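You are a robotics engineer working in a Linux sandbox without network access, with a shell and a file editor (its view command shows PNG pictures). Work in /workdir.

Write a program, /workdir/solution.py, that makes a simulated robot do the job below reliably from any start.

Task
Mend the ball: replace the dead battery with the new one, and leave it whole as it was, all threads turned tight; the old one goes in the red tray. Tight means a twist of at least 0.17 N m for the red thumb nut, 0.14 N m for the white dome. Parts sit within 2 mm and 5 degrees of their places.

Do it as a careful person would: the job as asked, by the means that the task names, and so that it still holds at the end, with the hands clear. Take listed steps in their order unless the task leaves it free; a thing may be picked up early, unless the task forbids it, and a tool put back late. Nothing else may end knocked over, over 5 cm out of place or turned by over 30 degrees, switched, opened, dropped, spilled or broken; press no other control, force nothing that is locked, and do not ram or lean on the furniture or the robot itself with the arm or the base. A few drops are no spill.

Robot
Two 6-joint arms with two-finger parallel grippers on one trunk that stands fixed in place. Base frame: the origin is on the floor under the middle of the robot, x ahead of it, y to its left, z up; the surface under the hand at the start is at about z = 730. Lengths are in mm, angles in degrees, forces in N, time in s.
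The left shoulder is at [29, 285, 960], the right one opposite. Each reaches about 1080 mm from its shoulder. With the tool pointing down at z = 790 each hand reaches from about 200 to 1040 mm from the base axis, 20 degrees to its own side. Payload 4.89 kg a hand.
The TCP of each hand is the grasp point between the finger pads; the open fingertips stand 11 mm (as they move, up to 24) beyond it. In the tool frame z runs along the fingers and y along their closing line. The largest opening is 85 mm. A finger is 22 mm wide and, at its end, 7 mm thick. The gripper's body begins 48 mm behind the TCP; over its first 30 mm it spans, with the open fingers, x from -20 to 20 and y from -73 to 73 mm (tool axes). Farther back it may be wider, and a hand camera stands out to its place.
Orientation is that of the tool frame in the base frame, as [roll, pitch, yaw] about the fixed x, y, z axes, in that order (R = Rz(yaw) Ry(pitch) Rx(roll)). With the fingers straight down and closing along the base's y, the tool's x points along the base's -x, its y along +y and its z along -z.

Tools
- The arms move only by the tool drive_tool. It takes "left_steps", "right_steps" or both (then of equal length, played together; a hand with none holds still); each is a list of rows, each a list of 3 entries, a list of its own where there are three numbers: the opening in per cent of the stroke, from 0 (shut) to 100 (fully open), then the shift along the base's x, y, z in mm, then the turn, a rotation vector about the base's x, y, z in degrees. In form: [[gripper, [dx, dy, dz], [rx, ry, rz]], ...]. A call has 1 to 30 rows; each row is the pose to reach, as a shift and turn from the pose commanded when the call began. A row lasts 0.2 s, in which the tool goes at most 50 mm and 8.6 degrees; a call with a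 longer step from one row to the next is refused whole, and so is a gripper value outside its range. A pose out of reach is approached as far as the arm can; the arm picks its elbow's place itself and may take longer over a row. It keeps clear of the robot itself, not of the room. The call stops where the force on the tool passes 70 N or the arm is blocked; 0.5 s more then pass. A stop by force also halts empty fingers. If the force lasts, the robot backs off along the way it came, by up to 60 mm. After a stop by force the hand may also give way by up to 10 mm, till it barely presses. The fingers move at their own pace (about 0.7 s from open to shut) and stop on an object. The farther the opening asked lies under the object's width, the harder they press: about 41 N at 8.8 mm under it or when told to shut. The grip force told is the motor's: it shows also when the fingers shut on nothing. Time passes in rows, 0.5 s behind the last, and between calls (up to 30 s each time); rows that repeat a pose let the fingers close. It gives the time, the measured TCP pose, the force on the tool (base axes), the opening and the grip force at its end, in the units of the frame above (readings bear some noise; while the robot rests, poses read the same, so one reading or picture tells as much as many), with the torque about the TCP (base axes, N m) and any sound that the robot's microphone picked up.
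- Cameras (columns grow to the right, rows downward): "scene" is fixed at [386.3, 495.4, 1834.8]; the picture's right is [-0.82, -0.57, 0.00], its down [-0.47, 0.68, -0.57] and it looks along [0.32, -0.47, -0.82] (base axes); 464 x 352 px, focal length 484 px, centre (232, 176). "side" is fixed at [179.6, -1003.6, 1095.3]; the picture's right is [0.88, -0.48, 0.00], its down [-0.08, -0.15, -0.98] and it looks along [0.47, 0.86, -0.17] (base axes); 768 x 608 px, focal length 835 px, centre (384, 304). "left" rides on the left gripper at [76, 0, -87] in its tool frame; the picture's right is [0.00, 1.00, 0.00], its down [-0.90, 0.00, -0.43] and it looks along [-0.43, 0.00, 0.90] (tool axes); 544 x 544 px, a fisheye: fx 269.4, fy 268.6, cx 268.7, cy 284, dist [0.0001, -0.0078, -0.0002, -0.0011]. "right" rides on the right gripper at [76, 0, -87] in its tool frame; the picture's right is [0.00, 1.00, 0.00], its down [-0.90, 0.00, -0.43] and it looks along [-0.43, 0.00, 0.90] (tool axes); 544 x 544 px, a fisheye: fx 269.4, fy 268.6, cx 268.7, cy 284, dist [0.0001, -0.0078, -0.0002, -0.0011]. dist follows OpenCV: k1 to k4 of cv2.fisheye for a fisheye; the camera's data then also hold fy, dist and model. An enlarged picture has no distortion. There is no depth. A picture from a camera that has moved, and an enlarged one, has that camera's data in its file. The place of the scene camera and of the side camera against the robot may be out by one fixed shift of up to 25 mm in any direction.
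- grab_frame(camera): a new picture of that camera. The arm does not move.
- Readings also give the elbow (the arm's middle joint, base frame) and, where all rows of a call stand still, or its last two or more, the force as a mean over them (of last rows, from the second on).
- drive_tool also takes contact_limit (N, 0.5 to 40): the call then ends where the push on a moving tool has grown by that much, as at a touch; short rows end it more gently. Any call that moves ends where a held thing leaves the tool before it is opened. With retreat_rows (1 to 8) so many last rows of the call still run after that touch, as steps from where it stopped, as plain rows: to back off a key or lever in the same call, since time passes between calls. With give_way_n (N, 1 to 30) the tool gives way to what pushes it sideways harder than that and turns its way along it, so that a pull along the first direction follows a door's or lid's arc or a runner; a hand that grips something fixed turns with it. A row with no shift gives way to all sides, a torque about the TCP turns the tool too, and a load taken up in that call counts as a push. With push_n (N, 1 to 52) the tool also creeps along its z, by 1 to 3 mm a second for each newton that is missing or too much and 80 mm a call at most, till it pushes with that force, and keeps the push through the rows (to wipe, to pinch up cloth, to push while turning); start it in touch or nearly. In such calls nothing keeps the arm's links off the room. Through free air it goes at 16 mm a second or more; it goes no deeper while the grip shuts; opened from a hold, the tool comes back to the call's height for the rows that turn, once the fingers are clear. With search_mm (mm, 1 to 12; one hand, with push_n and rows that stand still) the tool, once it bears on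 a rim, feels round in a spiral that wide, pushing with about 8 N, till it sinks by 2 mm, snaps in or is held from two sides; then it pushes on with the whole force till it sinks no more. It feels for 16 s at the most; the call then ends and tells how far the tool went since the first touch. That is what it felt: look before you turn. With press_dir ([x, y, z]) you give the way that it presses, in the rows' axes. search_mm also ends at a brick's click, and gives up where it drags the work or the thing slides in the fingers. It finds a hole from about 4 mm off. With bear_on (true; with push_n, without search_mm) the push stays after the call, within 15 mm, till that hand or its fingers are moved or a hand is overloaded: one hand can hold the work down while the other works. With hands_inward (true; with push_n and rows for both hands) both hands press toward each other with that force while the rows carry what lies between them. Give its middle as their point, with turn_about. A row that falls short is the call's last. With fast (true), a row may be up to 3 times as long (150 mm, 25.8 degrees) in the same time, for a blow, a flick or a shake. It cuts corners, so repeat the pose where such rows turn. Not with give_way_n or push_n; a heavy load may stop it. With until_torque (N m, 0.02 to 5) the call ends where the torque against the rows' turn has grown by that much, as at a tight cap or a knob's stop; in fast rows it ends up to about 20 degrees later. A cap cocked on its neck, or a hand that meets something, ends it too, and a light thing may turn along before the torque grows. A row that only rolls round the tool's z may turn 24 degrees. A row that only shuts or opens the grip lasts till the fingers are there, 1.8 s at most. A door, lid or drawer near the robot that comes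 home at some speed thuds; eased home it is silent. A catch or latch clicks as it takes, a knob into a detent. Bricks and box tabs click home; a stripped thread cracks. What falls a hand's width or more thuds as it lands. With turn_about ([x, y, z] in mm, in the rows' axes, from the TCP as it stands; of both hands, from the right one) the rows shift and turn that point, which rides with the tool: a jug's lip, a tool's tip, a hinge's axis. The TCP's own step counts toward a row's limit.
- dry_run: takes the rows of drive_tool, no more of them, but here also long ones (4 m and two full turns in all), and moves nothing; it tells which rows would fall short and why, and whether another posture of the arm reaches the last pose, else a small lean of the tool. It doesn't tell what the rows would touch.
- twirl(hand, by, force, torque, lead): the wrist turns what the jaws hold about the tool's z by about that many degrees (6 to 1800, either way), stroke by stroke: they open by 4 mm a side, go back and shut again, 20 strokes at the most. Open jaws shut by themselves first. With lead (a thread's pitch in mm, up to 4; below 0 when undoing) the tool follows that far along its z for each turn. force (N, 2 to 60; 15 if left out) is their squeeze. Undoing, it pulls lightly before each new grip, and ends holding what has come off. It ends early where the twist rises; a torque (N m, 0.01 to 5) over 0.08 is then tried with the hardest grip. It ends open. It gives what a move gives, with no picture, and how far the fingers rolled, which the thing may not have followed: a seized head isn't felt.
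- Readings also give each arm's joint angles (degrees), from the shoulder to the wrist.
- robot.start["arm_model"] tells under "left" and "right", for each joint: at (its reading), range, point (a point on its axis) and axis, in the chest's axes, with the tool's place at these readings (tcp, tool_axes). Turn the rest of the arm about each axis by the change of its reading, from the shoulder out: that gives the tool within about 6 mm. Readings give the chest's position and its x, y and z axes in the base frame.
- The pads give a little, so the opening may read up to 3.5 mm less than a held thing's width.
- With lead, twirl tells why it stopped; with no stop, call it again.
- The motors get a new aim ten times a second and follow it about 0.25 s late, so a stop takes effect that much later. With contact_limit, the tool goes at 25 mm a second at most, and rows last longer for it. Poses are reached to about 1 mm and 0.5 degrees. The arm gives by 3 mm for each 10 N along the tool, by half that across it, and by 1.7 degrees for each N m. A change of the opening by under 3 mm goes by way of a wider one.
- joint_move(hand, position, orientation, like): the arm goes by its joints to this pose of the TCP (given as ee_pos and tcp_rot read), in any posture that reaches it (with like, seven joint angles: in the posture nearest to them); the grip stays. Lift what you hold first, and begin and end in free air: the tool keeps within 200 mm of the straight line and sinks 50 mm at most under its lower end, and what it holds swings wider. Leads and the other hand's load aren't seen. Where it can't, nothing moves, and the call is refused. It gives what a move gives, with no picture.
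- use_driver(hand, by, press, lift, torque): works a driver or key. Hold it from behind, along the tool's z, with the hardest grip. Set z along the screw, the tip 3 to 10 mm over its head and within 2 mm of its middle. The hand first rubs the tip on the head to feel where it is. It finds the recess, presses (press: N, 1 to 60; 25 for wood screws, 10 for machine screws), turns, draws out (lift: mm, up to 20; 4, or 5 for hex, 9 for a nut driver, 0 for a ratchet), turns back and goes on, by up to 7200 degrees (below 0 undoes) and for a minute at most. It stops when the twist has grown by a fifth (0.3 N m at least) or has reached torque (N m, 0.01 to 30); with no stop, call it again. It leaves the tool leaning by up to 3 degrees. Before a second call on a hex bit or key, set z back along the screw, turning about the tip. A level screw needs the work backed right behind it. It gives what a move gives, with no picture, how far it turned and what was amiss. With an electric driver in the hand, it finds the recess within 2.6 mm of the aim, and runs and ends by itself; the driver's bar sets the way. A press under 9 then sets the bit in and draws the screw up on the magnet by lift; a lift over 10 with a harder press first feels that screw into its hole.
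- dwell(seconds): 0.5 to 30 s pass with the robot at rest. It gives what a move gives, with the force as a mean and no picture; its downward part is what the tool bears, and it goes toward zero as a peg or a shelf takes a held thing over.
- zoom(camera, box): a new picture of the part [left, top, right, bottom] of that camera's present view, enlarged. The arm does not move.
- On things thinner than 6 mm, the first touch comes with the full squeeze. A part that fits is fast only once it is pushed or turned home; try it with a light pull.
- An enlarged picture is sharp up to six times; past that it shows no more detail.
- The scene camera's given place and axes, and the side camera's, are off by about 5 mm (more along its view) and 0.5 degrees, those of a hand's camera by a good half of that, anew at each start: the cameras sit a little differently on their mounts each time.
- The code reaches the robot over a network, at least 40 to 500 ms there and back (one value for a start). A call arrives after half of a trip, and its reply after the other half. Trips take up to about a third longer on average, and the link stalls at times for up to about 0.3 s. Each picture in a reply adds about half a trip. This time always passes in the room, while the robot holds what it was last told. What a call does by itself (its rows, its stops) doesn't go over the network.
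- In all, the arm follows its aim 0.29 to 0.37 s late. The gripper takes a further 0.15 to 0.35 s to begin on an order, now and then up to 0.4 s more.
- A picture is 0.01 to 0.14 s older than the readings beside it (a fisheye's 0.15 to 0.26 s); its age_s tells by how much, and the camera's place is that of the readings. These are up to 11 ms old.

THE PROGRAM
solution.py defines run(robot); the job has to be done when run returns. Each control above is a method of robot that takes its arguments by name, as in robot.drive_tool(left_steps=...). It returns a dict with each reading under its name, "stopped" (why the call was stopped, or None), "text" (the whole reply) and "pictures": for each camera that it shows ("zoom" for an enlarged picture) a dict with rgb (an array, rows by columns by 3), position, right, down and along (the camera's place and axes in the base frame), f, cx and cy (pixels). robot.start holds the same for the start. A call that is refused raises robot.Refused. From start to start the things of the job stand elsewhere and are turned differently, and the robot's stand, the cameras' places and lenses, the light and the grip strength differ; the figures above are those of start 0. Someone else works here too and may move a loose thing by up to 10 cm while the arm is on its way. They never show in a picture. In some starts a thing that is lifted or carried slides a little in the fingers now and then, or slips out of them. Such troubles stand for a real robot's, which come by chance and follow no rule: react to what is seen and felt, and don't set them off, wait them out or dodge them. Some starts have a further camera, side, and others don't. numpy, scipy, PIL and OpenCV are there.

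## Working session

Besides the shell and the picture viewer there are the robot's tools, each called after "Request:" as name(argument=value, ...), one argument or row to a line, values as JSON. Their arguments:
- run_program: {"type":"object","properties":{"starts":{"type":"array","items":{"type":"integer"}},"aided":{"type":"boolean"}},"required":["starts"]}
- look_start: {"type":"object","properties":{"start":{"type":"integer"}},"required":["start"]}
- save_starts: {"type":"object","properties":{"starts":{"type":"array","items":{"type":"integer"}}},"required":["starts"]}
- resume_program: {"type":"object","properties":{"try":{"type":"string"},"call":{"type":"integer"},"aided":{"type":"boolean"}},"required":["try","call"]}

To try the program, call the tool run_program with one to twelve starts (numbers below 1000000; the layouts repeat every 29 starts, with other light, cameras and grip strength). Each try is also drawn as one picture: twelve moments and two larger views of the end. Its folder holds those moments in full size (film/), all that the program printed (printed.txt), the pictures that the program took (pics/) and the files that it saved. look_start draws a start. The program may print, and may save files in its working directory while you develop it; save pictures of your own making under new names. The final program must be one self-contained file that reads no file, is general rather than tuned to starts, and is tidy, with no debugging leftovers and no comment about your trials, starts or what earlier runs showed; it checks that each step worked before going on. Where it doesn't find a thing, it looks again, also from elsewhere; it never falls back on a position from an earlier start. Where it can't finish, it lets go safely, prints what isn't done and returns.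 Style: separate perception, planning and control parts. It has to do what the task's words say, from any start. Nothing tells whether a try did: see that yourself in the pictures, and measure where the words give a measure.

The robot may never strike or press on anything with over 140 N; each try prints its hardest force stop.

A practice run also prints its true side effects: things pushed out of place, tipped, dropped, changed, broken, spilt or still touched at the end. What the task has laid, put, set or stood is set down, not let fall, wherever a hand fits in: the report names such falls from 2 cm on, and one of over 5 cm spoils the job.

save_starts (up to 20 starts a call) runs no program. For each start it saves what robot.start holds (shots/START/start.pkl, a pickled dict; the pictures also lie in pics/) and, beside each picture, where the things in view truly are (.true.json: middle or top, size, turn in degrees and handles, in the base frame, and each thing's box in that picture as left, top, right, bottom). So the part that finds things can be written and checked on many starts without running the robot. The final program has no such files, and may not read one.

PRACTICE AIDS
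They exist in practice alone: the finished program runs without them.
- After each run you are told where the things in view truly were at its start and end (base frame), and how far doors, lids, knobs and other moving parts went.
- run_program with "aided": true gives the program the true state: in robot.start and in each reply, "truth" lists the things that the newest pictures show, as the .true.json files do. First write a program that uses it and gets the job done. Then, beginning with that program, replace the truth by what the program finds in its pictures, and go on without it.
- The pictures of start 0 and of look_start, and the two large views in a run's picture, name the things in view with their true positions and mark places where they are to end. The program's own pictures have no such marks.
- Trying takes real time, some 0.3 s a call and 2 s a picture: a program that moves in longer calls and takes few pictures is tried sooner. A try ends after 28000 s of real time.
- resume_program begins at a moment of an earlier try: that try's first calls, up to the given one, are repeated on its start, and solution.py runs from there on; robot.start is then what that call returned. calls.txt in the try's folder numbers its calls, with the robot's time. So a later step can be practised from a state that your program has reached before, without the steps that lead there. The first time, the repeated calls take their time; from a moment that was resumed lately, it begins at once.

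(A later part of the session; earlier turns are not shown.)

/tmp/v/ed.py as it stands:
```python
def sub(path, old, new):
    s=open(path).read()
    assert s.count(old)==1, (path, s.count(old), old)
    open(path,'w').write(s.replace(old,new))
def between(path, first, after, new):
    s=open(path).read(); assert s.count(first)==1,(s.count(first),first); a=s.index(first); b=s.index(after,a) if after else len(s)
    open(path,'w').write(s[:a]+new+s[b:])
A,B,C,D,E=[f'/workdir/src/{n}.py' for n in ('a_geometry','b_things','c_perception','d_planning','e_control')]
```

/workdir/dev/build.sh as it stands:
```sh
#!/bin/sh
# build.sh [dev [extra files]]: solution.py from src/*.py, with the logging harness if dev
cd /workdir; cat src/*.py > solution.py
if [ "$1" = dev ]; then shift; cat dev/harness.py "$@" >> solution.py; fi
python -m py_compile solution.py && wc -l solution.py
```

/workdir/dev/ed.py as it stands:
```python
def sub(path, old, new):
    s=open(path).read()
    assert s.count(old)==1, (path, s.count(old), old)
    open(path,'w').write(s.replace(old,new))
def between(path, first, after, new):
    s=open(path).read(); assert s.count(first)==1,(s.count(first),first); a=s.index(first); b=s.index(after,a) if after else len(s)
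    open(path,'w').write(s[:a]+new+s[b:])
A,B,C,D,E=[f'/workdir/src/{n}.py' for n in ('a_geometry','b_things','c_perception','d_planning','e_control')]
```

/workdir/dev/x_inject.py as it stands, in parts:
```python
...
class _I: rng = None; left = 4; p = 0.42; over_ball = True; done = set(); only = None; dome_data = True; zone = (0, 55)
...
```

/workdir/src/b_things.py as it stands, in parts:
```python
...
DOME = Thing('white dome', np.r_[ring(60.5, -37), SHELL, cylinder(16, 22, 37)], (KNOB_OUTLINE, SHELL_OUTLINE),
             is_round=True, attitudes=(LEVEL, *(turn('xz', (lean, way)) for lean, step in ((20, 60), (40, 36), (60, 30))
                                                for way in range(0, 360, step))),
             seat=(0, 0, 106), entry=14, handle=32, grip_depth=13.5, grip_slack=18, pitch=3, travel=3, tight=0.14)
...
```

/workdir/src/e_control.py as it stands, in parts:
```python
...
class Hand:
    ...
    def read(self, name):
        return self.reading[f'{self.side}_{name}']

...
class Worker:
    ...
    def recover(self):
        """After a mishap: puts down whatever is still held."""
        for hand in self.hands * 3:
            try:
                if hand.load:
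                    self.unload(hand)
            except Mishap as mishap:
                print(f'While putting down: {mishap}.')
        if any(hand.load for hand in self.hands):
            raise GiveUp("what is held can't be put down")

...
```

```bash
cd /workdir && cat src/a_geometry.py src/b_things.py src/c_perception.py
```

```text
"""Mends the ball: takes off dome, nut and deck, swaps the battery and puts everything back tight.

The file has five parts: geometry, what is known of the things, perception, planning and control.
Lengths are in mm, angles in degrees. A pose or place is a 4 x 4 matrix.
"""
import itertools
from collections import Counter, namedtuple
from dataclasses import dataclass, replace

import cv2
import numpy as np
from scipy import ndimage
from scipy.optimize import least_squares
from scipy.spatial.transform import Rotation


# ====================================================================================== geometry

LEVEL = np.eye(3)
UP = np.array([0.0, 0.0, 1.0])


def pose(position=(0, 0, 0), rotation=LEVEL):
    matrix = np.eye(4)
    matrix[:3, :3], matrix[:3, 3] = rotation, position
    return matrix


def turn(axes, angles):
    return Rotation.from_euler(axes, angles, degrees=True).as_matrix()


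def apply(frame, points):
    return np.asarray(points, float) @ frame[:3, :3].T + frame[:3, 3]


def nudged(frame, change, axes=LEVEL):
    """The pose shifted along and turned about the given axes by six numbers."""
    twist = Rotation.from_rotvec(axes @ change[3:], degrees=True).as_matrix()
    return pose(frame[:3, 3] + axes @ change[:3], twist @ frame[:3, :3])


def raised(frame, height):
    return pose(UP * height) @ frame


def drawn_back(tool, distance):
    return tool @ pose(UP * -distance)


def middle(frame):
    return frame[:3, 3]


def wrap(angle):
    return (angle + 180) % 360 - 180


def yaw_of(frame):
    return np.degrees(np.arctan2(frame[1, 0], frame[0, 0]))


def tilt_of(frame):
    return np.degrees(np.arccos(np.clip(frame[2, 2], -1, 1)))


def gap(a, b):
    """The level distance between points."""
    return np.linalg.norm(np.asarray(a)[..., :2] - np.asarray(b)[..., :2], axis=-1)


def ring(radius, z, count=48):
    angle = np.arange(count) * 2 * np.pi / count
    return np.c_[radius * np.cos(angle), radius * np.sin(angle), np.full(count, float(z))]


def lattice(xs, ys, zs):
    return np.array(list(itertools.product(xs, ys, zs)), float)


def span(low, high):
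    """Numbers from low to high, at most 5 apart."""
    return np.linspace(low, high, int(np.ceil((high - low) / 5)) + 1)


def block(low, high):
    return lattice(*map(span, low, high))


def cylinder(radius, low, high):
    return np.concatenate([ring(r, z, 4 * int(r / 3 + 1)) for r in span(0, radius) for z in span(low, high)])


def rounded_box(size, radius):
    bulge = lattice(*[(0, 1, 2)] * 3)[1:]
    bulge *= radius / np.linalg.norm(bulge, axis=1, keepdims=True)
    return (lattice(*[(-1, 1)] * 3)[:, None] * (np.array(size) / 2 - radius + bulge)).reshape(-1, 3)


def rounded_plate(size, radius, z):
    return (lattice((-1, 1), (-1, 1), (0,))[:, None] * np.r_[np.array(size) / 2 - radius, 0]
            + ring(radius, z, 16)).reshape(-1, 3)


def ramp(value, low, high):
    return np.clip((value - low) / (high - low), 0, 1)


# ==================================================================================== the things
# A look gives each pixel of a picture a number that is high on the thing and low around it.

TABLE_Z = 730
TABLE_TINT = (-0.18, 0.14)


def greenness(picture):
    return np.minimum(-picture.red - 1.1 * picture.blue, -1.5 * picture.red)


def redness(picture):
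    return picture.red - 1.8 * np.abs(picture.blue - np.clip(picture.blue, 0, 0.25))


def green(picture):
    return ramp(greenness(picture), 0.1, 0.55)


def not_green(picture):
    return 1 - ramp(greenness(picture), 0.3, 0.9)


def red(picture):
    return ramp(redness(picture), 0.05, 0.5)


def deep_red(picture):
    return 1.5 * ramp(redness(picture), 0.3, 1.1)


def bore(picture):
    return 0.5 * dark(picture) - deep_red(picture)


def orange(picture):
    return ramp(np.minimum(picture.red, -picture.blue), 0.1, 0.3)


def purple(picture):
    return ramp(np.minimum(picture.red + 0.9 * picture.blue, 1.5 * picture.blue), 0.1, 0.55)


def not_purple(picture):
    return 1 - purple(picture)


def blue(picture):
    return ramp(np.minimum(-picture.red, picture.blue), 0.2, 0.44)


def not_blue(picture):
    return 1 - blue(picture)


def gold(picture):
    return 2 * (picture.red - picture.blue)


def paper(picture):
    return 2 * picture.red


def dark(picture):
    return -2 * np.log(picture.light + 40)


def white(picture):
    warmth = np.clip(picture.red - picture.blue, -0.4, 0.2)
    return 2.5 * warmth + 0.6 * np.log(picture.light) - 3 * np.maximum(picture.red - 0.2, 0)


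def table_top(picture):
    off_red, off_blue = picture.red - TABLE_TINT[0], picture.blue - TABLE_TINT[1]
    tinted = (np.abs(off_blue - off_red - 0.03) < 0.13) & (np.abs(off_blue + off_red) < 0.12) & (picture.light > 45)
    return tinted | (picture.glare & (picture.blue - picture.red > 0.07))


Outline = namedtuple('Outline', 'corners look face', defaults=[0])     # a convex shape; face 1: on top, -1: below
Mark = namedtuple('Mark', 'points plain_points normal look')            # a patch on a face, and one beside it


@dataclass(frozen=True, eq=False)
class Thing:
    """A thing's make-up, in its own frame: the origin in its middle, z up."""
    name: str
    solid: np.ndarray               # points all through it
    outlines: tuple                 # the first is that of its coloured bulk
    is_round: bool = False
    attitudes: tuple = (LEVEL,)     # the ways it can lie that have different outlines
    twins: tuple = (LEVEL,)         # turns that keep its outlines, told apart by its marks
    marks: tuple = ()
    seat: tuple = (0, 0, 0)         # its middle in the ball's frame, whose origin is on the table
    entry: float = 0                # how far over its seat it is clear of what guides it
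    sunk: float = 0                 # how much of its height its seat hides
    handle: float = 0               # the width of the round boss to take it by, if it has one
    grip_depth: float = 0           # how far the fingertips go below its top
    grip_slack: float = 0           # how much wider the fingers open for it
    lean_shows: float = 1           # how well one picture shows its lean, from 0 to 1
    pitch: float = 0                # of its thread
    travel: float = 0               # of its thread
    tight: float = 0                # the twist asked for, N m

    @property
    def radius(self):
        return np.linalg.norm(self.solid[:, :2], axis=1).max()

    @property
    def bulk(self):
        """Points all through the box round the thing."""
        return lattice(*np.linspace(self.solid.min(axis=0), self.solid.max(axis=0), 7).T)


def battery(name, colour, not_colour, sticker, **rest):
    outlines = (Outline(rounded_box((63, 15.9, 28.1), 3.5), colour),
                Outline(rounded_plate(sticker, 0.1, 14), not_colour, 1),
                Outline(rounded_plate((40.4, 7.2), 0.1, -14), not_colour, -1))
    attitudes = tuple(turn('xy', angles) for angles in itertools.product((0, 45, 90, 135), (0, 25, -25, 55, -55)))
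    return Thing(name, block((-31.5, -8, -14), (31.5, 8, 14)), outlines, attitudes=attitudes,
                 seat=(0, -28, 75), entry=16, sunk=7.5, grip_depth=10.5, grip_slack=7, **rest)


KNOB_OUTLINE = Outline(np.r_[ring(15.6, 37), ring(15.6, 21.4)], dark)
SHELL = np.concatenate([ring(60 * np.cos(angle), 60 * np.sin(angle) - 36.3, 72)
                        for angle in np.radians(np.arange(0, 76, 5))])
SHELL_OUTLINE = Outline(SHELL, white)
ON_ITS_BACK = (turn('x', 180), *(turn('xz', (129, way)) for way in range(0, 360, 20)))     # the dome, on its knob
DECK_CUT = np.array([np.inf, 38.2, np.inf])
DECK_PLATE = np.clip(ring(44.1, -6.6, 24), -DECK_CUT, DECK_CUT)
DECK_SOLID = np.r_[np.clip(cylinder(44.1, -8, -6.6), -DECK_CUT, DECK_CUT), cylinder(9, -8, 8),
                   block((-19, 14, -6), (19, 35, -1)), block((-12, -34, -6), (12, -14, -1))]
TRAY_BLOCK = block((-60, -42.5, -14), (60, 42.5, 14))
BIG_BOARD = Mark(lattice((-18, -17, 17, 18), range(20, 31, 2), (-5,)),
                 lattice((-18, -17, 17, 18), range(-30, -19, 2), (-6.6,)), UP, not_blue)
CONTACT_PADS = Mark(lattice((-18, -16, -14, 14, 16, 18), (-2, 0, 2), (-14,)),
                    lattice(range(-8, 9, 2), (-2, 0, 2), (-14,)), -UP, gold)
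SIDE_LABEL = Mark(lattice(range(10, 25, 2), (-8,), range(-2, 9, 2)),
                  lattice(range(-10, 5, 2), (-8,), range(-2, 9, 2)), (0, -1, 0), paper)

KNOB = Thing('knob', KNOB_OUTLINE.corners, (KNOB_OUTLINE,), is_round=True)
DOME = Thing('white dome', np.r_[ring(60.5, -37), SHELL, cylinder(16, 22, 37)], (KNOB_OUTLINE, SHELL_OUTLINE),
             is_round=True, attitudes=(LEVEL, *(turn('xz', (lean, way)) for lean, step in ((20, 60), (40, 36), (60, 30))
                                                for way in range(0, 360, step))),
             seat=(0, 0, 106), entry=14, handle=32, grip_depth=13.5, grip_slack=18, pitch=3, travel=3, tight=0.14)
NUT = Thing('red thumb nut', np.r_[cylinder(12.5, -2, 6), ring(6.5, -6)],
            (Outline(np.r_[ring(12.25, 6.1), ring(12.25, -2)], red),
             Outline(ring(12.2, 6.1), deep_red, 1), Outline(ring(3.35, 6.1), bore, 1),
             Outline(ring(12.2, -2), deep_red, -1), Outline(ring(3.35, -6), bore, -1)),
            is_round=True, attitudes=tuple(turn('x', angle) for angle in range(0, 360, 30)), seat=(0, 0, 112),
            entry=14, grip_depth=9.5, grip_slack=10, lean_shows=0.1, pitch=1, travel=6, tight=0.17)
DECK = Thing('deck', DECK_SOLID,
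             (Outline(DECK_PLATE, blue), *(Outline(ring(2.2, -6.6) + (x, 0, 0), not_blue) for x in (-35, 35))),
             attitudes=(LEVEL, *(turn(axis, angle) for axis in 'xy' for angle in (20, -20, 45, -45))),
             twins=(LEVEL, turn('z', 180)), marks=(BIG_BOARD,),
             seat=(0, 0, 98), entry=29, handle=18, grip_depth=11.5, grip_slack=16)
DEAD_BATTERY = battery('dead battery', purple, not_purple, (39.6, 9.6))
NEW_BATTERY = battery('new battery', green, not_green, (40.4, 7.2), marks=(CONTACT_PADS, SIDE_LABEL),
                      twins=(LEVEL, turn('z', 180), turn('x', 180), turn('y', 180)))
TRAY = Thing('red tray', TRAY_BLOCK[(np.abs(TRAY_BLOCK[:, :2]) > (54, 37)).any(axis=1) | (TRAY_BLOCK[:, 2] < -9)],
             (Outline(np.r_[rounded_plate((120, 85), 10, 13.5), rounded_plate((112, 77), 8, -13)], red),))

OPEN_BALL = np.r_[block((-70, -70, 6), (70, 70, 6)), ring(65, 40, 72),                     # plate and stand
                  cylinder(54, 61, 61), ring(54.5, 69, 72), ring(60.5, 69, 72),            # floor and rim
                  block((-36, -38, 69), (36, -18, 69)), cylinder(17, 68, 88) + (0, 28.5, 0),      # cradle and motor
                  cylinder(4.5, 61, 90), cylinder(3, 90, 114),                             # stud
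                  cylinder(4.5, 61, 96) + (35, 0, 0), cylinder(4.5, 61, 96) - (35, 0, 0)]  # posts
BALL_STEPS = ((100, 8), (63, 74), (47, 102), (15, 118))     # radii and heights that hold it, with deck and nut
BOWL_RADIUS, BOWL_FLOOR = 60, 61
TRAY_FLOOR = 4


def is_overturned(thing, place):
    """Whether it is the dome, lying so that its knob is out of reach."""
    return thing is DOME and tilt_of(place) > 75


def fingertip(opening):
    """How far the fingertips stand beyond the grasp point."""
    return np.interp(opening, (17, 34, 60, 85), (24.2, 23.0, 18.9, 10.9))


def finger_span(opening, back):
    """How far the outside of a finger is from the tool's axis, so far behind the fingertip."""
    flare = np.interp(back, (0, 8, 33, 48, 70, 100), (8, 13, 13.5, 32, 45, 60))
    return np.minimum(opening / 2 + flare, 74)


# ==================================================================================== perception

Match = namedtuple('Match', 'place quality mount_change')

RESTING = np.array([5, 5, 0.3, 0.05, 0.05, 10])         # how far a pose may be from its guess, by axis
UPRIGHT = np.array([5, 5, 5, 0.5, 0.5, 10])
ANYHOW = np.array([8, 8, 8, 12, 12, 15])
IN_HAND = np.array([1, 0.7, 4, 0.7, 4, 4])
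MOUNT = np.array([3, 3, 3, 0.3, 0.3, 0.3])
FAR_REACHES = (14, 10, 7, 4, 2, 1.2)                    # how far to look for edges, round by round, from a poor guess


class View:
    """The geometry of a hand camera's picture."""

    def __init__(self, data, tool, mount, opening):
        self.tool, self.camera, self.opening = tool, tool @ mount, opening
        self.size = np.array(data['rgb'].shape[1::-1])
        self.focal = np.array([data['f'], data.get('fy', data['f'])])
        self.centre = np.array([data['cx'], data['cy']])
        self.lens = [*data['dist'][::-1], 1] if data.get('model') == 'fisheye' else None

    def project(self, points, mount_change=None):
        camera = self.camera if mount_change is None else nudged(self.camera, mount_change, self.camera[:3, :3])
        local = (np.asarray(points, float) - middle(camera)) @ camera[:3, :3]
        if self.lens is None:
            return self.centre + self.focal * local[..., :2] / local[..., 2:]
        aside = np.linalg.norm(local[..., :2], axis=-1, keepdims=True) + 1e-9
        angle = np.arctan2(aside, local[..., 2:])
        return self.centre + self.focal * local[..., :2] / aside * angle * np.polyval(self.lens, angle ** 2)

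    def rays(self, pixels):
        flat = (np.asarray(pixels, float) - self.centre) / self.focal
        aside = np.linalg.norm(flat, axis=-1, keepdims=True) + 1e-9
        angle = np.arctan(aside) if self.lens is None else aside / np.polyval(self.lens, aside ** 2)
        return np.concatenate([flat / aside * np.sin(angle), np.cos(angle)], axis=-1) @ self.camera[:3, :3].T

    def on_level(self, pixels, z):
        rays, eye = self.rays(pixels), middle(self.camera)
        return eye + rays * (z - eye[2]) / np.minimum(rays[..., 2:], -1e-3)

    def scale(self, point):
        """Pixels to the mm at a point."""
        offset = point - middle(self.camera)
        return self.focal[0] / (offset @ self.camera[:3, 2] if self.lens is None else np.linalg.norm(offset))

    def facing(self, point, normal):
        """How squarely a surface at a point faces the camera, from 1 to -1."""
        sight = middle(self.camera) - point
        return normal @ sight / np.linalg.norm(sight)

    def shows(self, pixels, margin=1.5):
        """Which pixels lie in the picture and aren't covered by the gripper."""
        shown = ((pixels > 3) & (pixels < self.size - 4)).all(axis=-1)
        if self.lens is not None:
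            shown &= np.linalg.norm((pixels - self.centre) / self.focal, axis=-1) < 1.05
        rays = self.rays(pixels) @ self.tool[:3, :3]
        eye = apply(np.linalg.inv(self.tool), middle(self.camera))
        for x in (12, 4, -4, -12):
            crossing = eye + rays * (x - eye[0]) / np.minimum(rays[..., :1], -1e-3)
            aside, back = np.abs(crossing[..., 1]), fingertip(self.opening) - crossing[..., 2]
            shown &= ((back < -margin) | (aside > finger_span(self.opening, 1.5 * back) + 1 + margin)
                      | ((aside < self.opening / 2 - margin) & (back < 55)))
        return shown
< truncated lines 360-404 >
...ross a shape's outline, within reach, for where the image drops.

    Gives the outline's points, normals that turn pixels into mm, the pixels found and which are clear edges.
    """
    points, normals = outline(picture, corners, place)
    pixels, scale = picture.project(apply(place, points), mount_change), picture.scale(middle(place))
    step = max(0.1, 0.3 / scale)
    offsets = np.arange(-reach - 6 * step, reach + 6.5 * step, step)
    profiles = sample(image, pixels[:, None] + normals[:, None] * offsets[:, None] * scale)
    drops = np.lib.stride_tricks.sliding_window_view(profiles, 13, axis=1) @ np.sign(np.arange(6, -7, -1)) / 6
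    offsets = offsets[6:-6]
    best = np.argmax(drops * np.exp(-0.5 * (offsets / reach) ** 2), axis=1)[:, None]
    around = np.clip(best + np.arange(-3, 4), 0, len(offsets) - 1)
    strength = np.take_along_axis(drops, best, axis=1)
    weights = np.maximum(np.take_along_axis(drops, around, axis=1) - 0.6 * strength, 1e-9)
    found = pixels + normals * scale * np.average(offsets[around], axis=1, weights=weights)[:, None]
    shown = picture.shows(pixels) & picture.shows(found)
    return points[shown], normals[shown] / scale, found[shown], strength[shown, 0] > 0.15


def fit(thing, pictures, guess, spread, axes=LEVEL, reaches=(7, 4, 2, 1.2), calibrate=False):
    """Moves a guessed place, and if asked the camera's mount, till the thing's outlines lie on the edges seen.

    The quality is the share of the visible outlines that ends on an edge.
    """
    spread = np.r_[spread, MOUNT] if calibrate else spread
    change = np.zeros(len(spread))
    layers = [(picture, look(picture), corners) for picture in pictures for corners, look, face in thing.outlines
              if not face or picture.facing(middle(guess), face * guess[:3, 2]) > 0.25]

    def unpack(change):
        return nudged(guess, change[:6], axes), change[6:] if calibrate else None

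    def misses(change):
        place, mount_change = unpack(change)
        return np.concatenate([
            np.where(clear, ((picture.project(apply(place, points), mount_change) - found) * normals).sum(1), 9)
            for picture, points, normals, found, clear in pairs])

    def residuals(change):
        miss, soft = misses(change), reach / 4
        return np.r_[np.sign(miss) * soft * np.sqrt(np.log1p((miss / soft) ** 2)) / 0.6, change / spread]

    for reach in reaches:
        place, mount_change = unpack(change)
        pairs = [(picture, *edges(picture, image, corners, place, reach, mount_change))
                 for picture, image, corners in layers]
        change = least_squares(residuals, change, method='lm', max_nfev=150).x
    on_edge = np.abs(misses(change)) < reaches[-1] / 2
    place, mount_change = unpack(change)
    return Match(place, on_edge.sum() / max(len(on_edge), 30), mount_change)


def hull(pixels):
    return cv2.convexHull(np.asarray(pixels, np.float32))


def centroid(shape):
    moments = cv2.moments(shape)
    return np.array([moments['m10'], moments['m01']]) / moments['m00']


def patches(picture, thing, z):
    """The hulls of the patches that have the thing's colour; pieces that lie close at height z count as one."""
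    mask = (thing.outlines[0].look(picture) > 0.5).astype(np.uint8)
    mask = cv2.morphologyEx(mask, cv2.MORPH_OPEN, np.ones((2, 2) if picture.lens else (5, 5), np.uint8))
    contours, _ = cv2.findContours(mask, cv2.RETR_EXTERNAL, cv2.CHAIN_APPROX_SIMPLE)
    pieces = sorted(((cv2.contourArea(contour), contour) for contour in contours), key=lambda pair: -pair[0])
    pieces = [(area, contour, picture.on_level(centroid(contour), z)) for area, contour in pieces if area > 30]
    while pieces:
        largest, _, centre = pieces[0]
        joins = [area > 0.15 * largest and gap(spot, centre) < 1.5 * thing.radius for area, _, spot in pieces]
        yield hull(np.concatenate([piece[1] for piece in itertools.compress(pieces, joins)]))
        pieces = [piece for piece, joined in zip(pieces, joins) if not joined]


def guesses(thing, centre, sights):
    """(overlap, place) for each attitude, turned so that it best covers the (picture, patch) pairs; the best first."""
    corners, found = thing.outlines[0].corners, []

    def overlap(place):
        shares = []
        for picture, patch in sights:
            shape = hull(picture.project(apply(place, corners)))
            common, _ = cv2.intersectConvexConvex(shape, patch)
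            shares.append(common / (cv2.contourArea(shape) + cv2.contourArea(patch) - common))
        return np.mean(shares)

    for attitude in thing.attitudes:
        yaws = (0,) if thing.is_round and abs(attitude[2, 2]) > 0.9 else range(0, 180, 10)
        turns = [turn('z', yaw) @ attitude for yaw in yaws]
        places = [pose(centre - rotation @ corners.mean(axis=0), rotation) for rotation in turns]
        found.append(max(((overlap(place), place) for place in places), key=lambda pair: pair[0]))
    return sorted(found, key=lambda pair: -pair[0])


def sightings(thing, picture, ball):
    """Rough places of what could be the thing in a wide picture, on the table or in the ball, the likeliest first."""
    on_table, seated = ball[2, 3] - thing.solid[:, 2].min(), ball[2, 3] + thing.seat[2]
    if thing is DOME:
        return spot_overturned_dome(picture, ball[2, 3]) + [
            place for level in (on_table, seated) for place in spot_domes(picture, level)
            if (level == seated) == (gap(middle(place), middle(ball)) < BOWL_RADIUS)]
    rise, found = thing.outlines[0].corners[:, 2].mean(), []
    for patch in patches(picture, thing, on_table):
        centre = picture.on_level(centroid(patch), seated + rise)
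        if thing is TRAY or gap(centre, middle(ball)) > BOWL_RADIUS:
            centre = picture.on_level(centroid(patch), on_table + rise)
        if gap(centre, middle(picture.camera)) < 600:
            found.append(guesses(thing, centre, [(picture, patch)])[0])
    return [place for overlap, place in sorted(found, key=lambda pair: -pair[0]) if overlap > 0.4]


def paleness(picture):
    """The lightness of what is white or grey, and next to nothing for what has a colour."""
    return np.where((np.abs(picture.blue - picture.red + 0.1) < 0.3) | (picture.light > 240), picture.light, 1)


def spot_domes(picture, z):
    """The places at this height where a picture shows a black knob on a white dome, the clearest first."""
    spots = lattice(range(450, 1050, 4), range(-450, 450, 4), (z,))
    knob = np.r_[ring(8, 30, 4), ring(0, 30, 1)]
    shell = np.r_[ring(35, 12.5, 6), ring(50, -3, 6)]
    on_knob, on_shell = (picture.project(spots[:, None] + points) for points in (knob, shell))
    contrast = (np.percentile(sample(paleness(picture), on_shell), 30, axis=1)
                / sample(picture.light, on_knob).max(axis=1) * picture.shows(on_knob[:, -1], 4))
    while contrast.max() > 1.6:
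        distance = gap(spots, spots[np.argmax(contrast)])
        yield pose(spots[(distance < 20) & (contrast > 0.7 * contrast.max())].mean(axis=0))
        contrast[distance < 50] = 0


def orange_share(picture, dome):
    """How much of the side that faces the camera shows the ball's orange half, just under a dome at this place."""
    sight, outward = middle(picture.camera) - middle(dome), ring(1, 0)
    front = outward[outward @ sight > 0.85 * np.linalg.norm(sight[:2])]
    latitudes = np.radians(np.arange(-45, 26, 4))[:, None, None]
    points = middle(dome) - 37 * UP + 60 * (front * np.cos(latitudes) + UP * np.sin(latitudes))
    return sample(orange(picture), picture.project(points)).max(axis=0).mean()


def spot_ball(pictures):
    """The dome's place, if two wide pictures agree on one where it sits on the ball; a drawn dome fails in that."""
    seen = [[middle(dome) for dome in spot_domes(picture, TABLE_Z + DOME.seat[2]) if orange_share(picture, dome) > 0.45]
            for picture in pictures]
    return next((pose((one + other) / 2) for one, other in itertools.product(*seen) if gap(one, other) < 28), None)


def leaning_domes(pictures, rough):
    """Places for the dome, leaning every way, with its knob where close pictures show a black spot in the white."""
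    spots = middle(rough) + lattice(range(-90, 91, 4), range(-90, 91, 4), range(-50, 71, 4))
    contrast = np.full(len(spots), np.inf)
    for picture in pictures:
        pixels, scale = picture.project(spots), picture.scale(middle(rough))
        ratio = (ndimage.uniform_filter(paleness(picture), int(60 * scale))
                 / ndimage.maximum_filter(picture.light + 10, int(18 * scale)))
        contrast = np.minimum(contrast, sample(ratio, pixels) * picture.shows(pixels, 4))
    knob = spots[np.argmax(contrast)]
    return [pose(knob - attitude @ KNOB.solid.mean(axis=0), attitude) for attitude in DOME.attitudes]


def overturned_domes(pictures, spots, table_z):
    """(contrast, place) for the dome on its back, turned every way, where it fits best by each spot; the best first."""
    shifts, found = lattice(*[range(-30, 31, 6)] * 2, (0,)), []
    images = [cv2.GaussianBlur(white(picture), (0, 0), 1.5) for picture in pictures]
    for spot, attitude in itertools.product(spots, ON_ITS_BACK):
        place, contrast = resting_on(DOME, pose(spot, attitude), table_z), 0
        for picture, image in zip(pictures, images):
            points, normals = (along[::3] for along in outline(picture, SHELL, place))
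            pixels, aside = picture.project(apply(place, points) + shifts[:, None]), 5 * picture.scale(spot) * normals
            contrast += ramp(sample(image, pixels - aside) - sample(image, pixels + aside), 0.1, 0.4).mean(axis=1)
        found.append((contrast.max() / len(pictures), pose(shifts[np.argmax(contrast)]) @ place))
    return sorted(found, key=lambda pair: -pair[0])


def spot_overturned_dome(picture, table_z):
    """The place, if there is one, where a wide picture shows the dome on its back on the table."""
    spots = lattice(range(450, 1050, 40), range(-600, 600, 40), (table_z + 48,))
    pale = sample(paleness(picture), picture.project(spots)) > 45
    alone = sample(table_top(picture), picture.project(spots[:, None] + ring(85, 0))).mean(axis=1) > 0.35
    clearest = overturned_domes([picture], spots[pale & alone], table_z)[:1]
    return [place for contrast, place in clearest if contrast > 0.75]


def triangulate(sights):
    """The point that the middles of (picture, patch) pairs have in common."""
    across = [np.eye(3) - np.outer(ray, ray) for ray in (picture.rays(centroid(patch)) for picture, patch in sights)]
    return np.linalg.solve(sum(across), sum(a @ middle(picture.camera) for a, (picture, _) in zip(across, sights)))


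def level_frame(thing, place):
    """The frame made of the thing's own axes whose z is nearest to up, with x along the pads that would hold it."""
    x, y, z = place[:3, :3].T
    if thing.handle:
        return pose(middle(place), np.c_[y, -x, z])
    if thing.is_round and abs(z[2]) < 0.7:
        x, z = z, UP - z * z[2]
    elif not thing.is_round and abs(x[2]) > 0.7:
        x, z = z, x
    elif abs(y[2]) > abs(z[2]):
        z = y
    z = z * np.sign(z[2]) / np.linalg.norm(z)
    return pose(middle(place), np.c_[x, np.cross(z, x), z])


def levelled(thing, place):
    """The place with the thing's lean taken out; the dome on its back rests aslant."""
    if is_overturned(thing, place):
        return place
    correction, _ = Rotation.align_vectors([UP], [level_frame(thing, place)[:3, 2]])
    return pose(middle(place), correction.as_matrix() @ place[:3, :3])


def foot(thing, place):
    return apply(place, thing.solid)[:, 2].min()


def resting_on(thing, place, z):
    return raised(place, z - foot(thing, place))


def visible(thing, place, ball):
    """The thing without what is hidden: the knob under an overturned dome, or the part that is sunk in a seat."""
    if is_overturned(thing, place):
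        return replace(thing, outlines=(SHELL_OUTLINE,))
    if not thing.sunk or np.linalg.norm(middle(place) - apply(ball, thing.seat)) > 6 or abs(place[2, 2]) < 0.95:
        return thing
    bulk, *others = thing.outlines
    corners = np.maximum(bulk.corners, bulk.corners.min(axis=0) + thing.sunk * UP)
    return replace(thing, outlines=(bulk._replace(corners=corners), *others))


def refined(thing, pictures, match, table_z):
    """The match made exact where the thing proves to stand level, or level on the table."""
    if tilt_of(level_frame(thing, match.place)) > 7:
        return match
    level = levelled(thing, match.place)
    standing = resting_on(thing, level, table_z)
    guess, spread = (standing, RESTING) if abs(standing[2, 3] - level[2, 3]) < 2.5 else (level, UPRIGHT)
    exact = fit(thing, pictures, guess, spread, reaches=(2, 1.2))
    return exact if exact.quality > match.quality - 0.08 else match


def right_way_round(thing, pictures, place):
    """Of the places with the same outline, the one at which the thing's marks are where the pictures show them."""
    def evidence(candidate):
        total = 0
        for picture, mark in itertools.product(pictures, thing.marks):
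            points, plain_points = apply(candidate, mark.points), apply(candidate, mark.plain_points)
            facing = picture.facing(points.mean(axis=0), candidate[:3, :3] @ mark.normal)
            marked, plain = (sample(mark.look(picture), picture.project(patch)).mean()
                             for patch in (points, plain_points))
            total += max(facing - 0.1, 0) * (min(marked - plain, 1) - 0.35)
        return total

    return max((place @ pose(rotation=twin) for twin in thing.twins), key=evidence)


def measure(thing, pictures, rough, ball):
    """The best match of the thing, however it lies near its rough place, in close pictures from two sides."""
    def match_from(start, **options):
        seen = visible(thing, start, ball)
        return refined(seen, pictures, fit(seen, pictures, start, ANYHOW, **options), ball[2, 3])

    matches, sights = [match_from(rough)], []
    if thing is not DOME:
        for picture in pictures:
            centre, scale = picture.project(middle(rough)), picture.scale(middle(rough))
            sights += [(picture, patch) for patch in patches(picture, thing, rough[2, 3])
                       if gap(centroid(patch), centre) < 30 * scale][:1]
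        if len(sights) == len(pictures):
            matches += [match_from(start) for _, start in guesses(thing, triangulate(sights), sights)[:6]]
    elif matches[0].quality < 0.65 or is_overturned(thing, rough):
        starts = leaning_domes(pictures, rough)
        starts += [start for _, start in overturned_domes(pictures, [middle(rough)], ball[2, 3])[:3]]
        matches += [match_from(start, reaches=FAR_REACHES) for start in starts]
    best = max(matches, key=lambda match: match.quality - 0.05 * max(ball[2, 3] - foot(thing, match.place), 0))
    return best._replace(place=right_way_round(thing, pictures, best.place))
```

```bash
cd /workdir && python - <<'EOF'
exec(open('/workdir/dev/ed.py').read())
sub(E, '''"""After a mishap: puts down whatever is still held."""''', '''"""After a mishap: puts down whatever is still held, in three attempts at most."""''')
EOF
cat > /tmp/v/opt.py <<'EOF'
_I.only, _I.p, _I.left, _I.dome_data, _I.zone = (DOME,), 0.75, 2, False, (60, 105)
EOF
dev/build.sh dev dev/x_inject.py /tmp/v/opt.py
```

```text
1811 solution.py
```

Request:
run_program(
  starts=[157,158,159,160],
  aided=true,
)

```text
start 157: the program ran to its end; ended at 1210 s after 387 calls; force stops 0; side effects: none; picture: runs/049_start157/film.png
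truly, at the start (base frame, mm): new battery middle [663.0, 53.0, 744.0], turned -119.0 degrees; white dome middle [821.0, 90.0, 836.0], turned -90.0 degrees; ball scrap top [821.0, -90.0, 734.0], turned -90.0 degrees; blue plug middle [651.0, 469.0, 736.0], turned 90.0 degrees; yellow plug middle [696.0, 459.0, 736.0], turned 90.0 degrees; blue blade fuse middle [610.0, -318.0, 749.0], turned 0.0 degrees; grey plug middle [741.0, 474.0, 736.0], turned -90.0 degrees; green terminal plug middle [608.0, -372.0, 748.0], turned -90.0 degrees; grey terminal plug middle [662.0, -318.0, 748.0], turned -90.0 degrees; green plug middle [786.0, 463.0, 736.0], turned 90.0 degrees; round buzzer middle [664.0, -372.0, 749.0], turned -90.0 degrees; plug-in relay middle [718.0, -318.0, 752.0], turned 0.0 degrees; kitting plate middle [691.0, -345.0, 738.0], turned -90.0 degrees; red blade fuse middle [718.0, -372.0, 749.0], turned 0.0 degrees
truly, at the end (base frame, mm): new battery middle [793.0, 90.0, 805.0], turned -91.0 degrees; electronics deck middle [821.0, 90.0, 828.0], turned -91.0 degrees; red thumb nut middle [821.0, 90.0, 842.0], turned -133.0 degrees; white dome middle [821.0, 90.0, 836.0], turned 27.0 degrees; dead battery middle [821.0, -90.0, 748.0], turned 90.0 degrees; ball scrap top [821.0, -90.0, 734.0], turned -90.0 degrees; green terminal plug middle [608.0, -372.0, 748.0], turned -90.0 degrees; blue blade fuse middle [610.0, -318.0, 749.0], turned 0.0 degrees; round buzzer middle [664.0, -372.0, 749.0], turned -90.0 degrees; blue plug middle [651.0, 469.0, 736.0], turned 90.0 degrees; grey terminal plug middle [662.0, -318.0, 748.0], turned -90.0 degrees; yellow plug middle [696.0, 459.0, 736.0], turned 90.0 degrees; red blade fuse middle [718.0, -372.0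, 749.0], turned 0.0 degrees; kitting plate middle [691.0, -345.0, 738.0], turned -90.0 degrees; plug-in relay middle [718.0, -318.0, 752.0], turned 0.0 degrees; grey plug middle [741.0, 474.0, 736.0], turned -90.0 degrees
The red thumb nut is turned tight with 0.37 N m.
The white dome is turned tight with 0.50 N m.
The ball is mended.

start 158: the program ran to its end; ended at 1243 s after 442 calls; force stops 0; side effects: none; picture: runs/049_start158/film.png
truly, at the start (base frame, mm): new battery middle [682.0, 166.0, 744.0], turned -123.0 degrees; white dome middle [771.0, -60.0, 836.0], turned -90.0 degrees; ball scrap top [771.0, -240.0, 734.0], turned -90.0 degrees; grey plug middle [691.0, 324.0, 736.0], turned -90.0 degrees; green plug middle [736.0, 313.0, 736.0], turned 90.0 degrees; yellow plug middle [646.0, 309.0, 736.0], turned 90.0 degrees; blue plug middle [601.0, 319.0, 736.0], turned 90.0 degrees; wiring chart middle [995.0, 515.0, 863.0], turned -90.0 degrees; blue blade fuse middle [560.0, -468.0, 749.0], turned 0.0 degrees; grey terminal plug middle [612.0, -468.0, 748.0], turned -90.0 degrees; red tray middle [771.0, -240.0, 744.0], turned -90.0 degrees; plug-in relay middle [668.0, -468.0, 752.0], turned 0.0 degrees; ball robot middle [771.0, -60.0, 790.0], turned -90.0 degrees; green terminal plug middle [558.0, -522.0, 748.0], turned -90.0 degrees; round buzzer middle [614.0, -522.0, 749.0], turned -90.0 degrees; kitting plate middle [641.0, -495.0, 738.0], turned -90.0 degrees
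truly, at the end (base frame, mm): new battery middle [743.0, -60.0, 805.0], turned -91.0 degrees; white dome middle [771.0, -60.0, 836.0], turned -90.0 degrees; dead battery middle [771.0, -240.0, 748.0], turned -90.0 degrees; ball scrap top [771.0, -240.0, 734.0], turned -90.0 degrees; blue blade fuse middle [560.0, -468.0, 749.0], turned 0.0 degrees; grey terminal plug middle [612.0, -468.0, 748.0], turned -90.0 degrees; green terminal plug middle [558.0, -522.0, 748.0], turned -90.0 degrees; round buzzer middle [614.0, -522.0, 749.0], turned -90.0 degrees; blue plug middle [601.0, 319.0, 736.0], turned 90.0 degrees; plug-in relay middle [668.0, -468.0, 752.0], turned 0.0 degrees; kitting plate middle [641.0, -495.0, 738.0], turned -90.0 degrees; red blade fuse middle [668.0, -522.0, 749.0], turned 0.0 degrees; yellow plug middle [646.0, 309.0, 736.0], turned 90.0 degrees; grey plug middle [691.0, 324.0, 736.0], turned -90.0 degrees; radio controller middle [723.0, -495.0, 747.0], turned -90.0 degrees; green plug middle [736.0, 313.0, 736.0], turned 90.0 degrees
The red thumb nut is turned tight with 0.46 N m.
Trying again: the white dome slipped out.
The white dome is turned tight with 0.41 N m.
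The ball is mended.

start 159: the program ran to its end; ended at 1254 s after 422 calls; force stops 0; side effects: none; picture: runs/049_start159/film.png
truly, at the start (base frame, mm): new battery middle [718.0, 149.0, 744.0], turned -91.0 degrees; white dome middle [821.0, -10.0, 836.0], turned -90.0 degrees; ball scrap top [821.0, -190.0, 734.0], turned -90.0 degrees; yellow plug middle [696.0, 359.0, 736.0], turned 90.0 degrees; blue plug middle [651.0, 369.0, 736.0], turned 90.0 degrees; grey plug middle [741.0, 374.0, 736.0], turned -90.0 degrees; green plug middle [786.0, 363.0, 736.0], turned 90.0 degrees; ball robot middle [821.0, -10.0, 790.0], turned -90.0 degrees; blue blade fuse middle [610.0, -418.0, 749.0], turned 0.0 degrees
truly, at the end (base frame, mm): new battery middle [793.0, -9.0, 805.0], turned -91.0 degrees; white dome middle [821.0, -10.0, 836.0], turned -92.0 degrees; dead battery middle [821.0, -190.0, 748.0], turned -90.0 degrees; ball scrap top [821.0, -190.0, 734.0], turned -90.0 degrees; blue blade fuse middle [610.0, -418.0, 749.0], turned 0.0 degrees; green terminal plug middle [608.0, -472.0, 748.0], turned -90.0 degrees; grey terminal plug middle [662.0, -418.0, 748.0], turned -90.0 degrees; round buzzer middle [664.0, -472.0, 749.0], turned -90.0 degrees; blue plug middle [651.0, 369.0, 736.0], turned 90.0 degrees; plug-in relay middle [718.0, -418.0, 752.0], turned 0.0 degrees; kitting plate middle [691.0, -445.0, 738.0], turned -90.0 degrees; red blade fuse middle [718.0, -472.0, 749.0], turned 0.0 degrees; yellow plug middle [696.0, 359.0, 736.0], turned 90.0 degrees; grey plug middle [741.0, 374.0, 736.0], turned -90.0 degrees; radio controller middle [773.0, -445.0, 747.0], turned -90.0 degrees; green plug middle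 [786.0, 363.0, 736.0], turned 90.0 degrees
The red thumb nut is turned tight with 0.43 N m.
The white dome is turned tight with 0.48 N m.
The ball is mended.

start 160: the program ran to its end; ended at 1557 s after 544 calls; force stops 0; side effects: none; picture: runs/049_start160/film.png
truly, at the start (base frame, mm): new battery middle [949.0, 210.0, 744.0], turned 63.0 degrees; white dome middle [871.0, 90.0, 836.0], turned -90.0 degrees; ball scrap top [871.0, -90.0, 734.0], turned -90.0 degrees; blue blade fuse middle [660.0, -318.0, 749.0], turned 0.0 degrees; grey terminal plug middle [712.0, -318.0, 748.0], turned -90.0 degrees; green terminal plug middle [658.0, -372.0, 748.0], turned -90.0 degrees; plug-in relay middle [768.0, -318.0, 752.0], turned 0.0 degrees; round buzzer middle [714.0, -372.0, 749.0], turned -90.0 degrees; kitting plate middle [741.0, -345.0, 738.0], turned -90.0 degrees
truly, at the end (base frame, mm): new battery middle [843.0, 90.0, 805.0], turned -91.0 degrees; electronics deck middle [871.0, 90.0, 828.0], turned -91.0 degrees; red thumb nut middle [871.0, 90.0, 842.0], turned -126.0 degrees; white dome middle [871.0, 90.0, 836.0], turned -62.0 degrees; dead battery middle [871.0, -90.0, 748.0], turned 90.0 degrees; ball scrap top [871.0, -90.0, 734.0], turned -90.0 degrees; green terminal plug middle [658.0, -372.0, 748.0], turned -90.0 degrees; blue blade fuse middle [660.0, -318.0, 749.0], turned 0.0 degrees; round buzzer middle [714.0, -372.0, 749.0], turned -90.0 degrees; blue plug middle [701.0, 469.0, 736.0], turned 90.0 degrees; grey terminal plug middle [712.0, -318.0, 748.0], turned -90.0 degrees; yellow plug middle [746.0, 459.0, 736.0], turned 90.0 degrees; red blade fuse middle [768.0, -372.0, 749.0],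 turned 0.0 degrees; kitting plate middle [741.0, -345.0, 738.0], turned -90.0 degrees; plug-in relay middle [768.0, -318.0, 752.0], turned 0.0 degrees; grey plug middle [791.0, 474.0, 736.0], turned -90.0 degrees
The red thumb nut is turned tight with 0.37 N m.
The white dome is turned tight with 0.44 N m.
The ball is mended.
```

```bash
cd /workdir && for s in 157 158 159 160; do echo == $s; grep -E "INJECT|turn_over|turned over|PRINT|SHORT|MOVED|STOP drive|heard" runs/049_start$s/log.txt | cut -c1-190; done
```

```text
== 157
[66 169s] INJECT white dome at [  0.2  69.8 167. ]
[67 171s]   MOVED white dome [821.0, 123.0, 897.0] 36.0 -> [819.0, 130.0, 827.0] 18.0 42
[67 171s] PRINT Trying again: dropped white dome.
[308 1003s] PRINT The red thumb nut is turned tight with 0.37 N m.
[328 1042s] INJECT white dome at [  0.9 104.9 155. ]
[329 1045s]    ['heard: thud']
[329 1045s]   MOVED white dome [823.0, 223.0, 875.0] 31.0 -> [823.0, 243.0, 767.0] 34.0 0
[329 1045s] PRINT Trying again: dropped white dome.
[371 1165s] PRINT The white dome is turned tight with 0.50 N m.
[387 1210s] PRINT The ball is mended.
== 158
[360 1044s] PRINT The red thumb nut is turned tight with 0.46 N m.
[380 1083s]   STOP drive_tool stopped in row 8 (right hand): the held thing left the tool; the commanded pose is now the measured one [[766.0, 90.2, 851.9]]
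[380 1083s] PRINT Trying again: the white dome slipped out.
[427 1204s] PRINT The white dome is turned tight with 0.41 N m.
[442 1243s] PRINT The ball is mended.
== 159
[334 1034s] PRINT The red thumb nut is turned tight with 0.43 N m.
[354 1076s] INJECT white dome at [-65.7 -66.9 167.4]
[355 1078s]   MOVED white dome [739.0, -94.0, 885.0] -90.0 -> [736.0, -90.0, 797.0] -80.0 41
[355 1078s] PRINT Trying again: dropped white dome.
[406 1213s] PRINT The white dome is turned tight with 0.48 N m.
[422 1254s] PRINT The ball is mended.
== 160
[26 56s]   SHORT [2.7 2.4 0.1 0.3 0.1 0.4] [820.3  58.2 915.8   0.    0.  139.1]
[66 174s] INJECT white dome at [ -3.   69.4 167. ]
[67 176s]   MOVED new battery [949.0, 210.0, 744.0] 63.0 -> [968.0, 211.0, 744.0] 93.0 0
[67 176s]   MOVED white dome [870.0, 125.0, 896.0] 35.0 -> [947.0, 280.0, 766.0] 107.0 130
[67 176s] PRINT Trying again: dropped white dome.
[78 210s] turn_over
[80 222s]   SHORT [0.9 3.1 0.5 0.2 0.1 0.1] [941.  340.9 829.7  -2.    0.6  34.9]
[82 227s]   MOVED white dome [947.0, 280.0, 766.0] 107.0 -> [950.0, 278.0, 768.0] 104.0 134
[90 254s]   SHORT [2.3 0.4 2.8 0.  0.1 0.1] [ 797.1 -105.8 1017.8    6.7   52.7  -86. ]
[107 294s]   turned over
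[117 324s]   SHORT [2.9 0.5 0.5 0.1 0.1 0.1] [870.3 115.1 901.7   0.    0.  -88.3]
[155 595s]   SHORT [3.1 0.1 0.8 0.1 0.1 0. ] [871.4  90.1 874.4  -0.3   0.3   1.5]
[203 709s]   SHORT [2.7 0.1 0.3 0.3 0.3 0.1] [858.8 -68.2 832.7   0.    0.  -61.7]
[462 1334s] PRINT The red thumb nut is turned tight with 0.37 N m.
[482 1374s] INJECT white dome at [-68.2 -71.1 161.4]
[483 1377s]   MOVED white dome [786.0, 2.0, 884.0] -49.0 -> [752.0, 1.0, 770.0] -74.0 3
[483 1377s] PRINT Trying again: dropped white dome.
[525 1501s] PRINT The white dome is turned tight with 0.44 N m.
[531 1520s]   SHORT [0.7 1.  2.6 0.1 0.2 0.1] [ 552.2  378.6 1014.2    0.     0.     0.2]
[533 1528s]   SHORT [0.5 0.9 3.4 0.3 0.4 0. ] [ 817.5 -108.8  865.7    0.     0.   -54.3]
[542 1554s]   SHORT [2.8 1.2 2.  0.1 0.2 0. ] [ 510.2 -420.1 1020.     0.     0.     0. ]
[544 1557s] PRINT The ball is mended.
```

View /workdir/runs/049_start160/film.png

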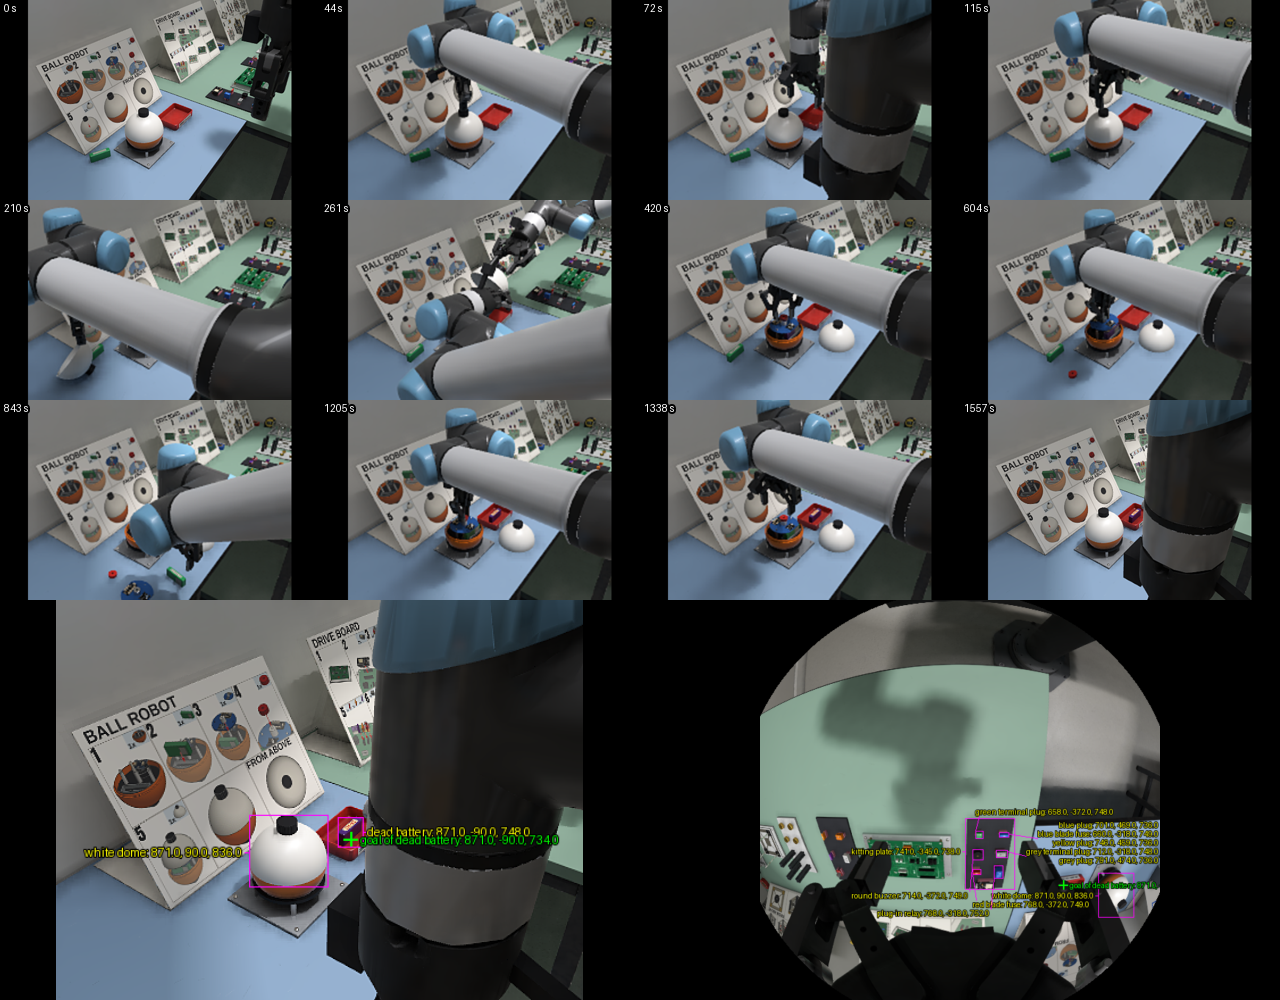

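```bash
cd /workdir && cp src/*.py dev/keep/v6/ && dev/build.sh && awk 'length > 120 {print FILENAME": "FNR}' solution.py; grep -nE "truth|open\(|pickle|log\(|_D\.|_I\.|TODO|debug" solution.py; python -m pyflakes solution.py 2>&1 | head; grep -n "print(" solution.py; cp solution.py dev/keep/solution_v6.py
```

```text
1670 solution.py
173:    return -2 * np.log(picture.light + 40)
178:    return 2.5 * warmth + 0.6 * np.log(picture.light) - 3 * np.maximum(picture.red - 0.2, 0)
369:        self.red = np.log(rgb[..., 0] / rgb[..., 1]) - cast[0]
370:        self.blue = np.log(rgb[..., 2] / rgb[..., 1]) - cast[1]
python3.13: No module named pyflakes
885:    def footprint(self, corners):
897:                layers.append(self.footprint(corners) * (corners[:, 2].max() - self.table_z))
1262:                print(f'Looking again: {mishap}.')
1452:                print(f'While putting down: {mishap}.')
1528:                print('The nut may lie under the deck, so that comes off.')
1556:                print(f'Trying again: {mishap}.')
1658:        print(f'The {thing.name} is turned tight with {twist:.2f} N m.')
1668:            print(f'Stopped: {trouble}.')
1670:    print(f"Not done: {', '.join(undone)}." if undone else 'The ball is mended.')
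```

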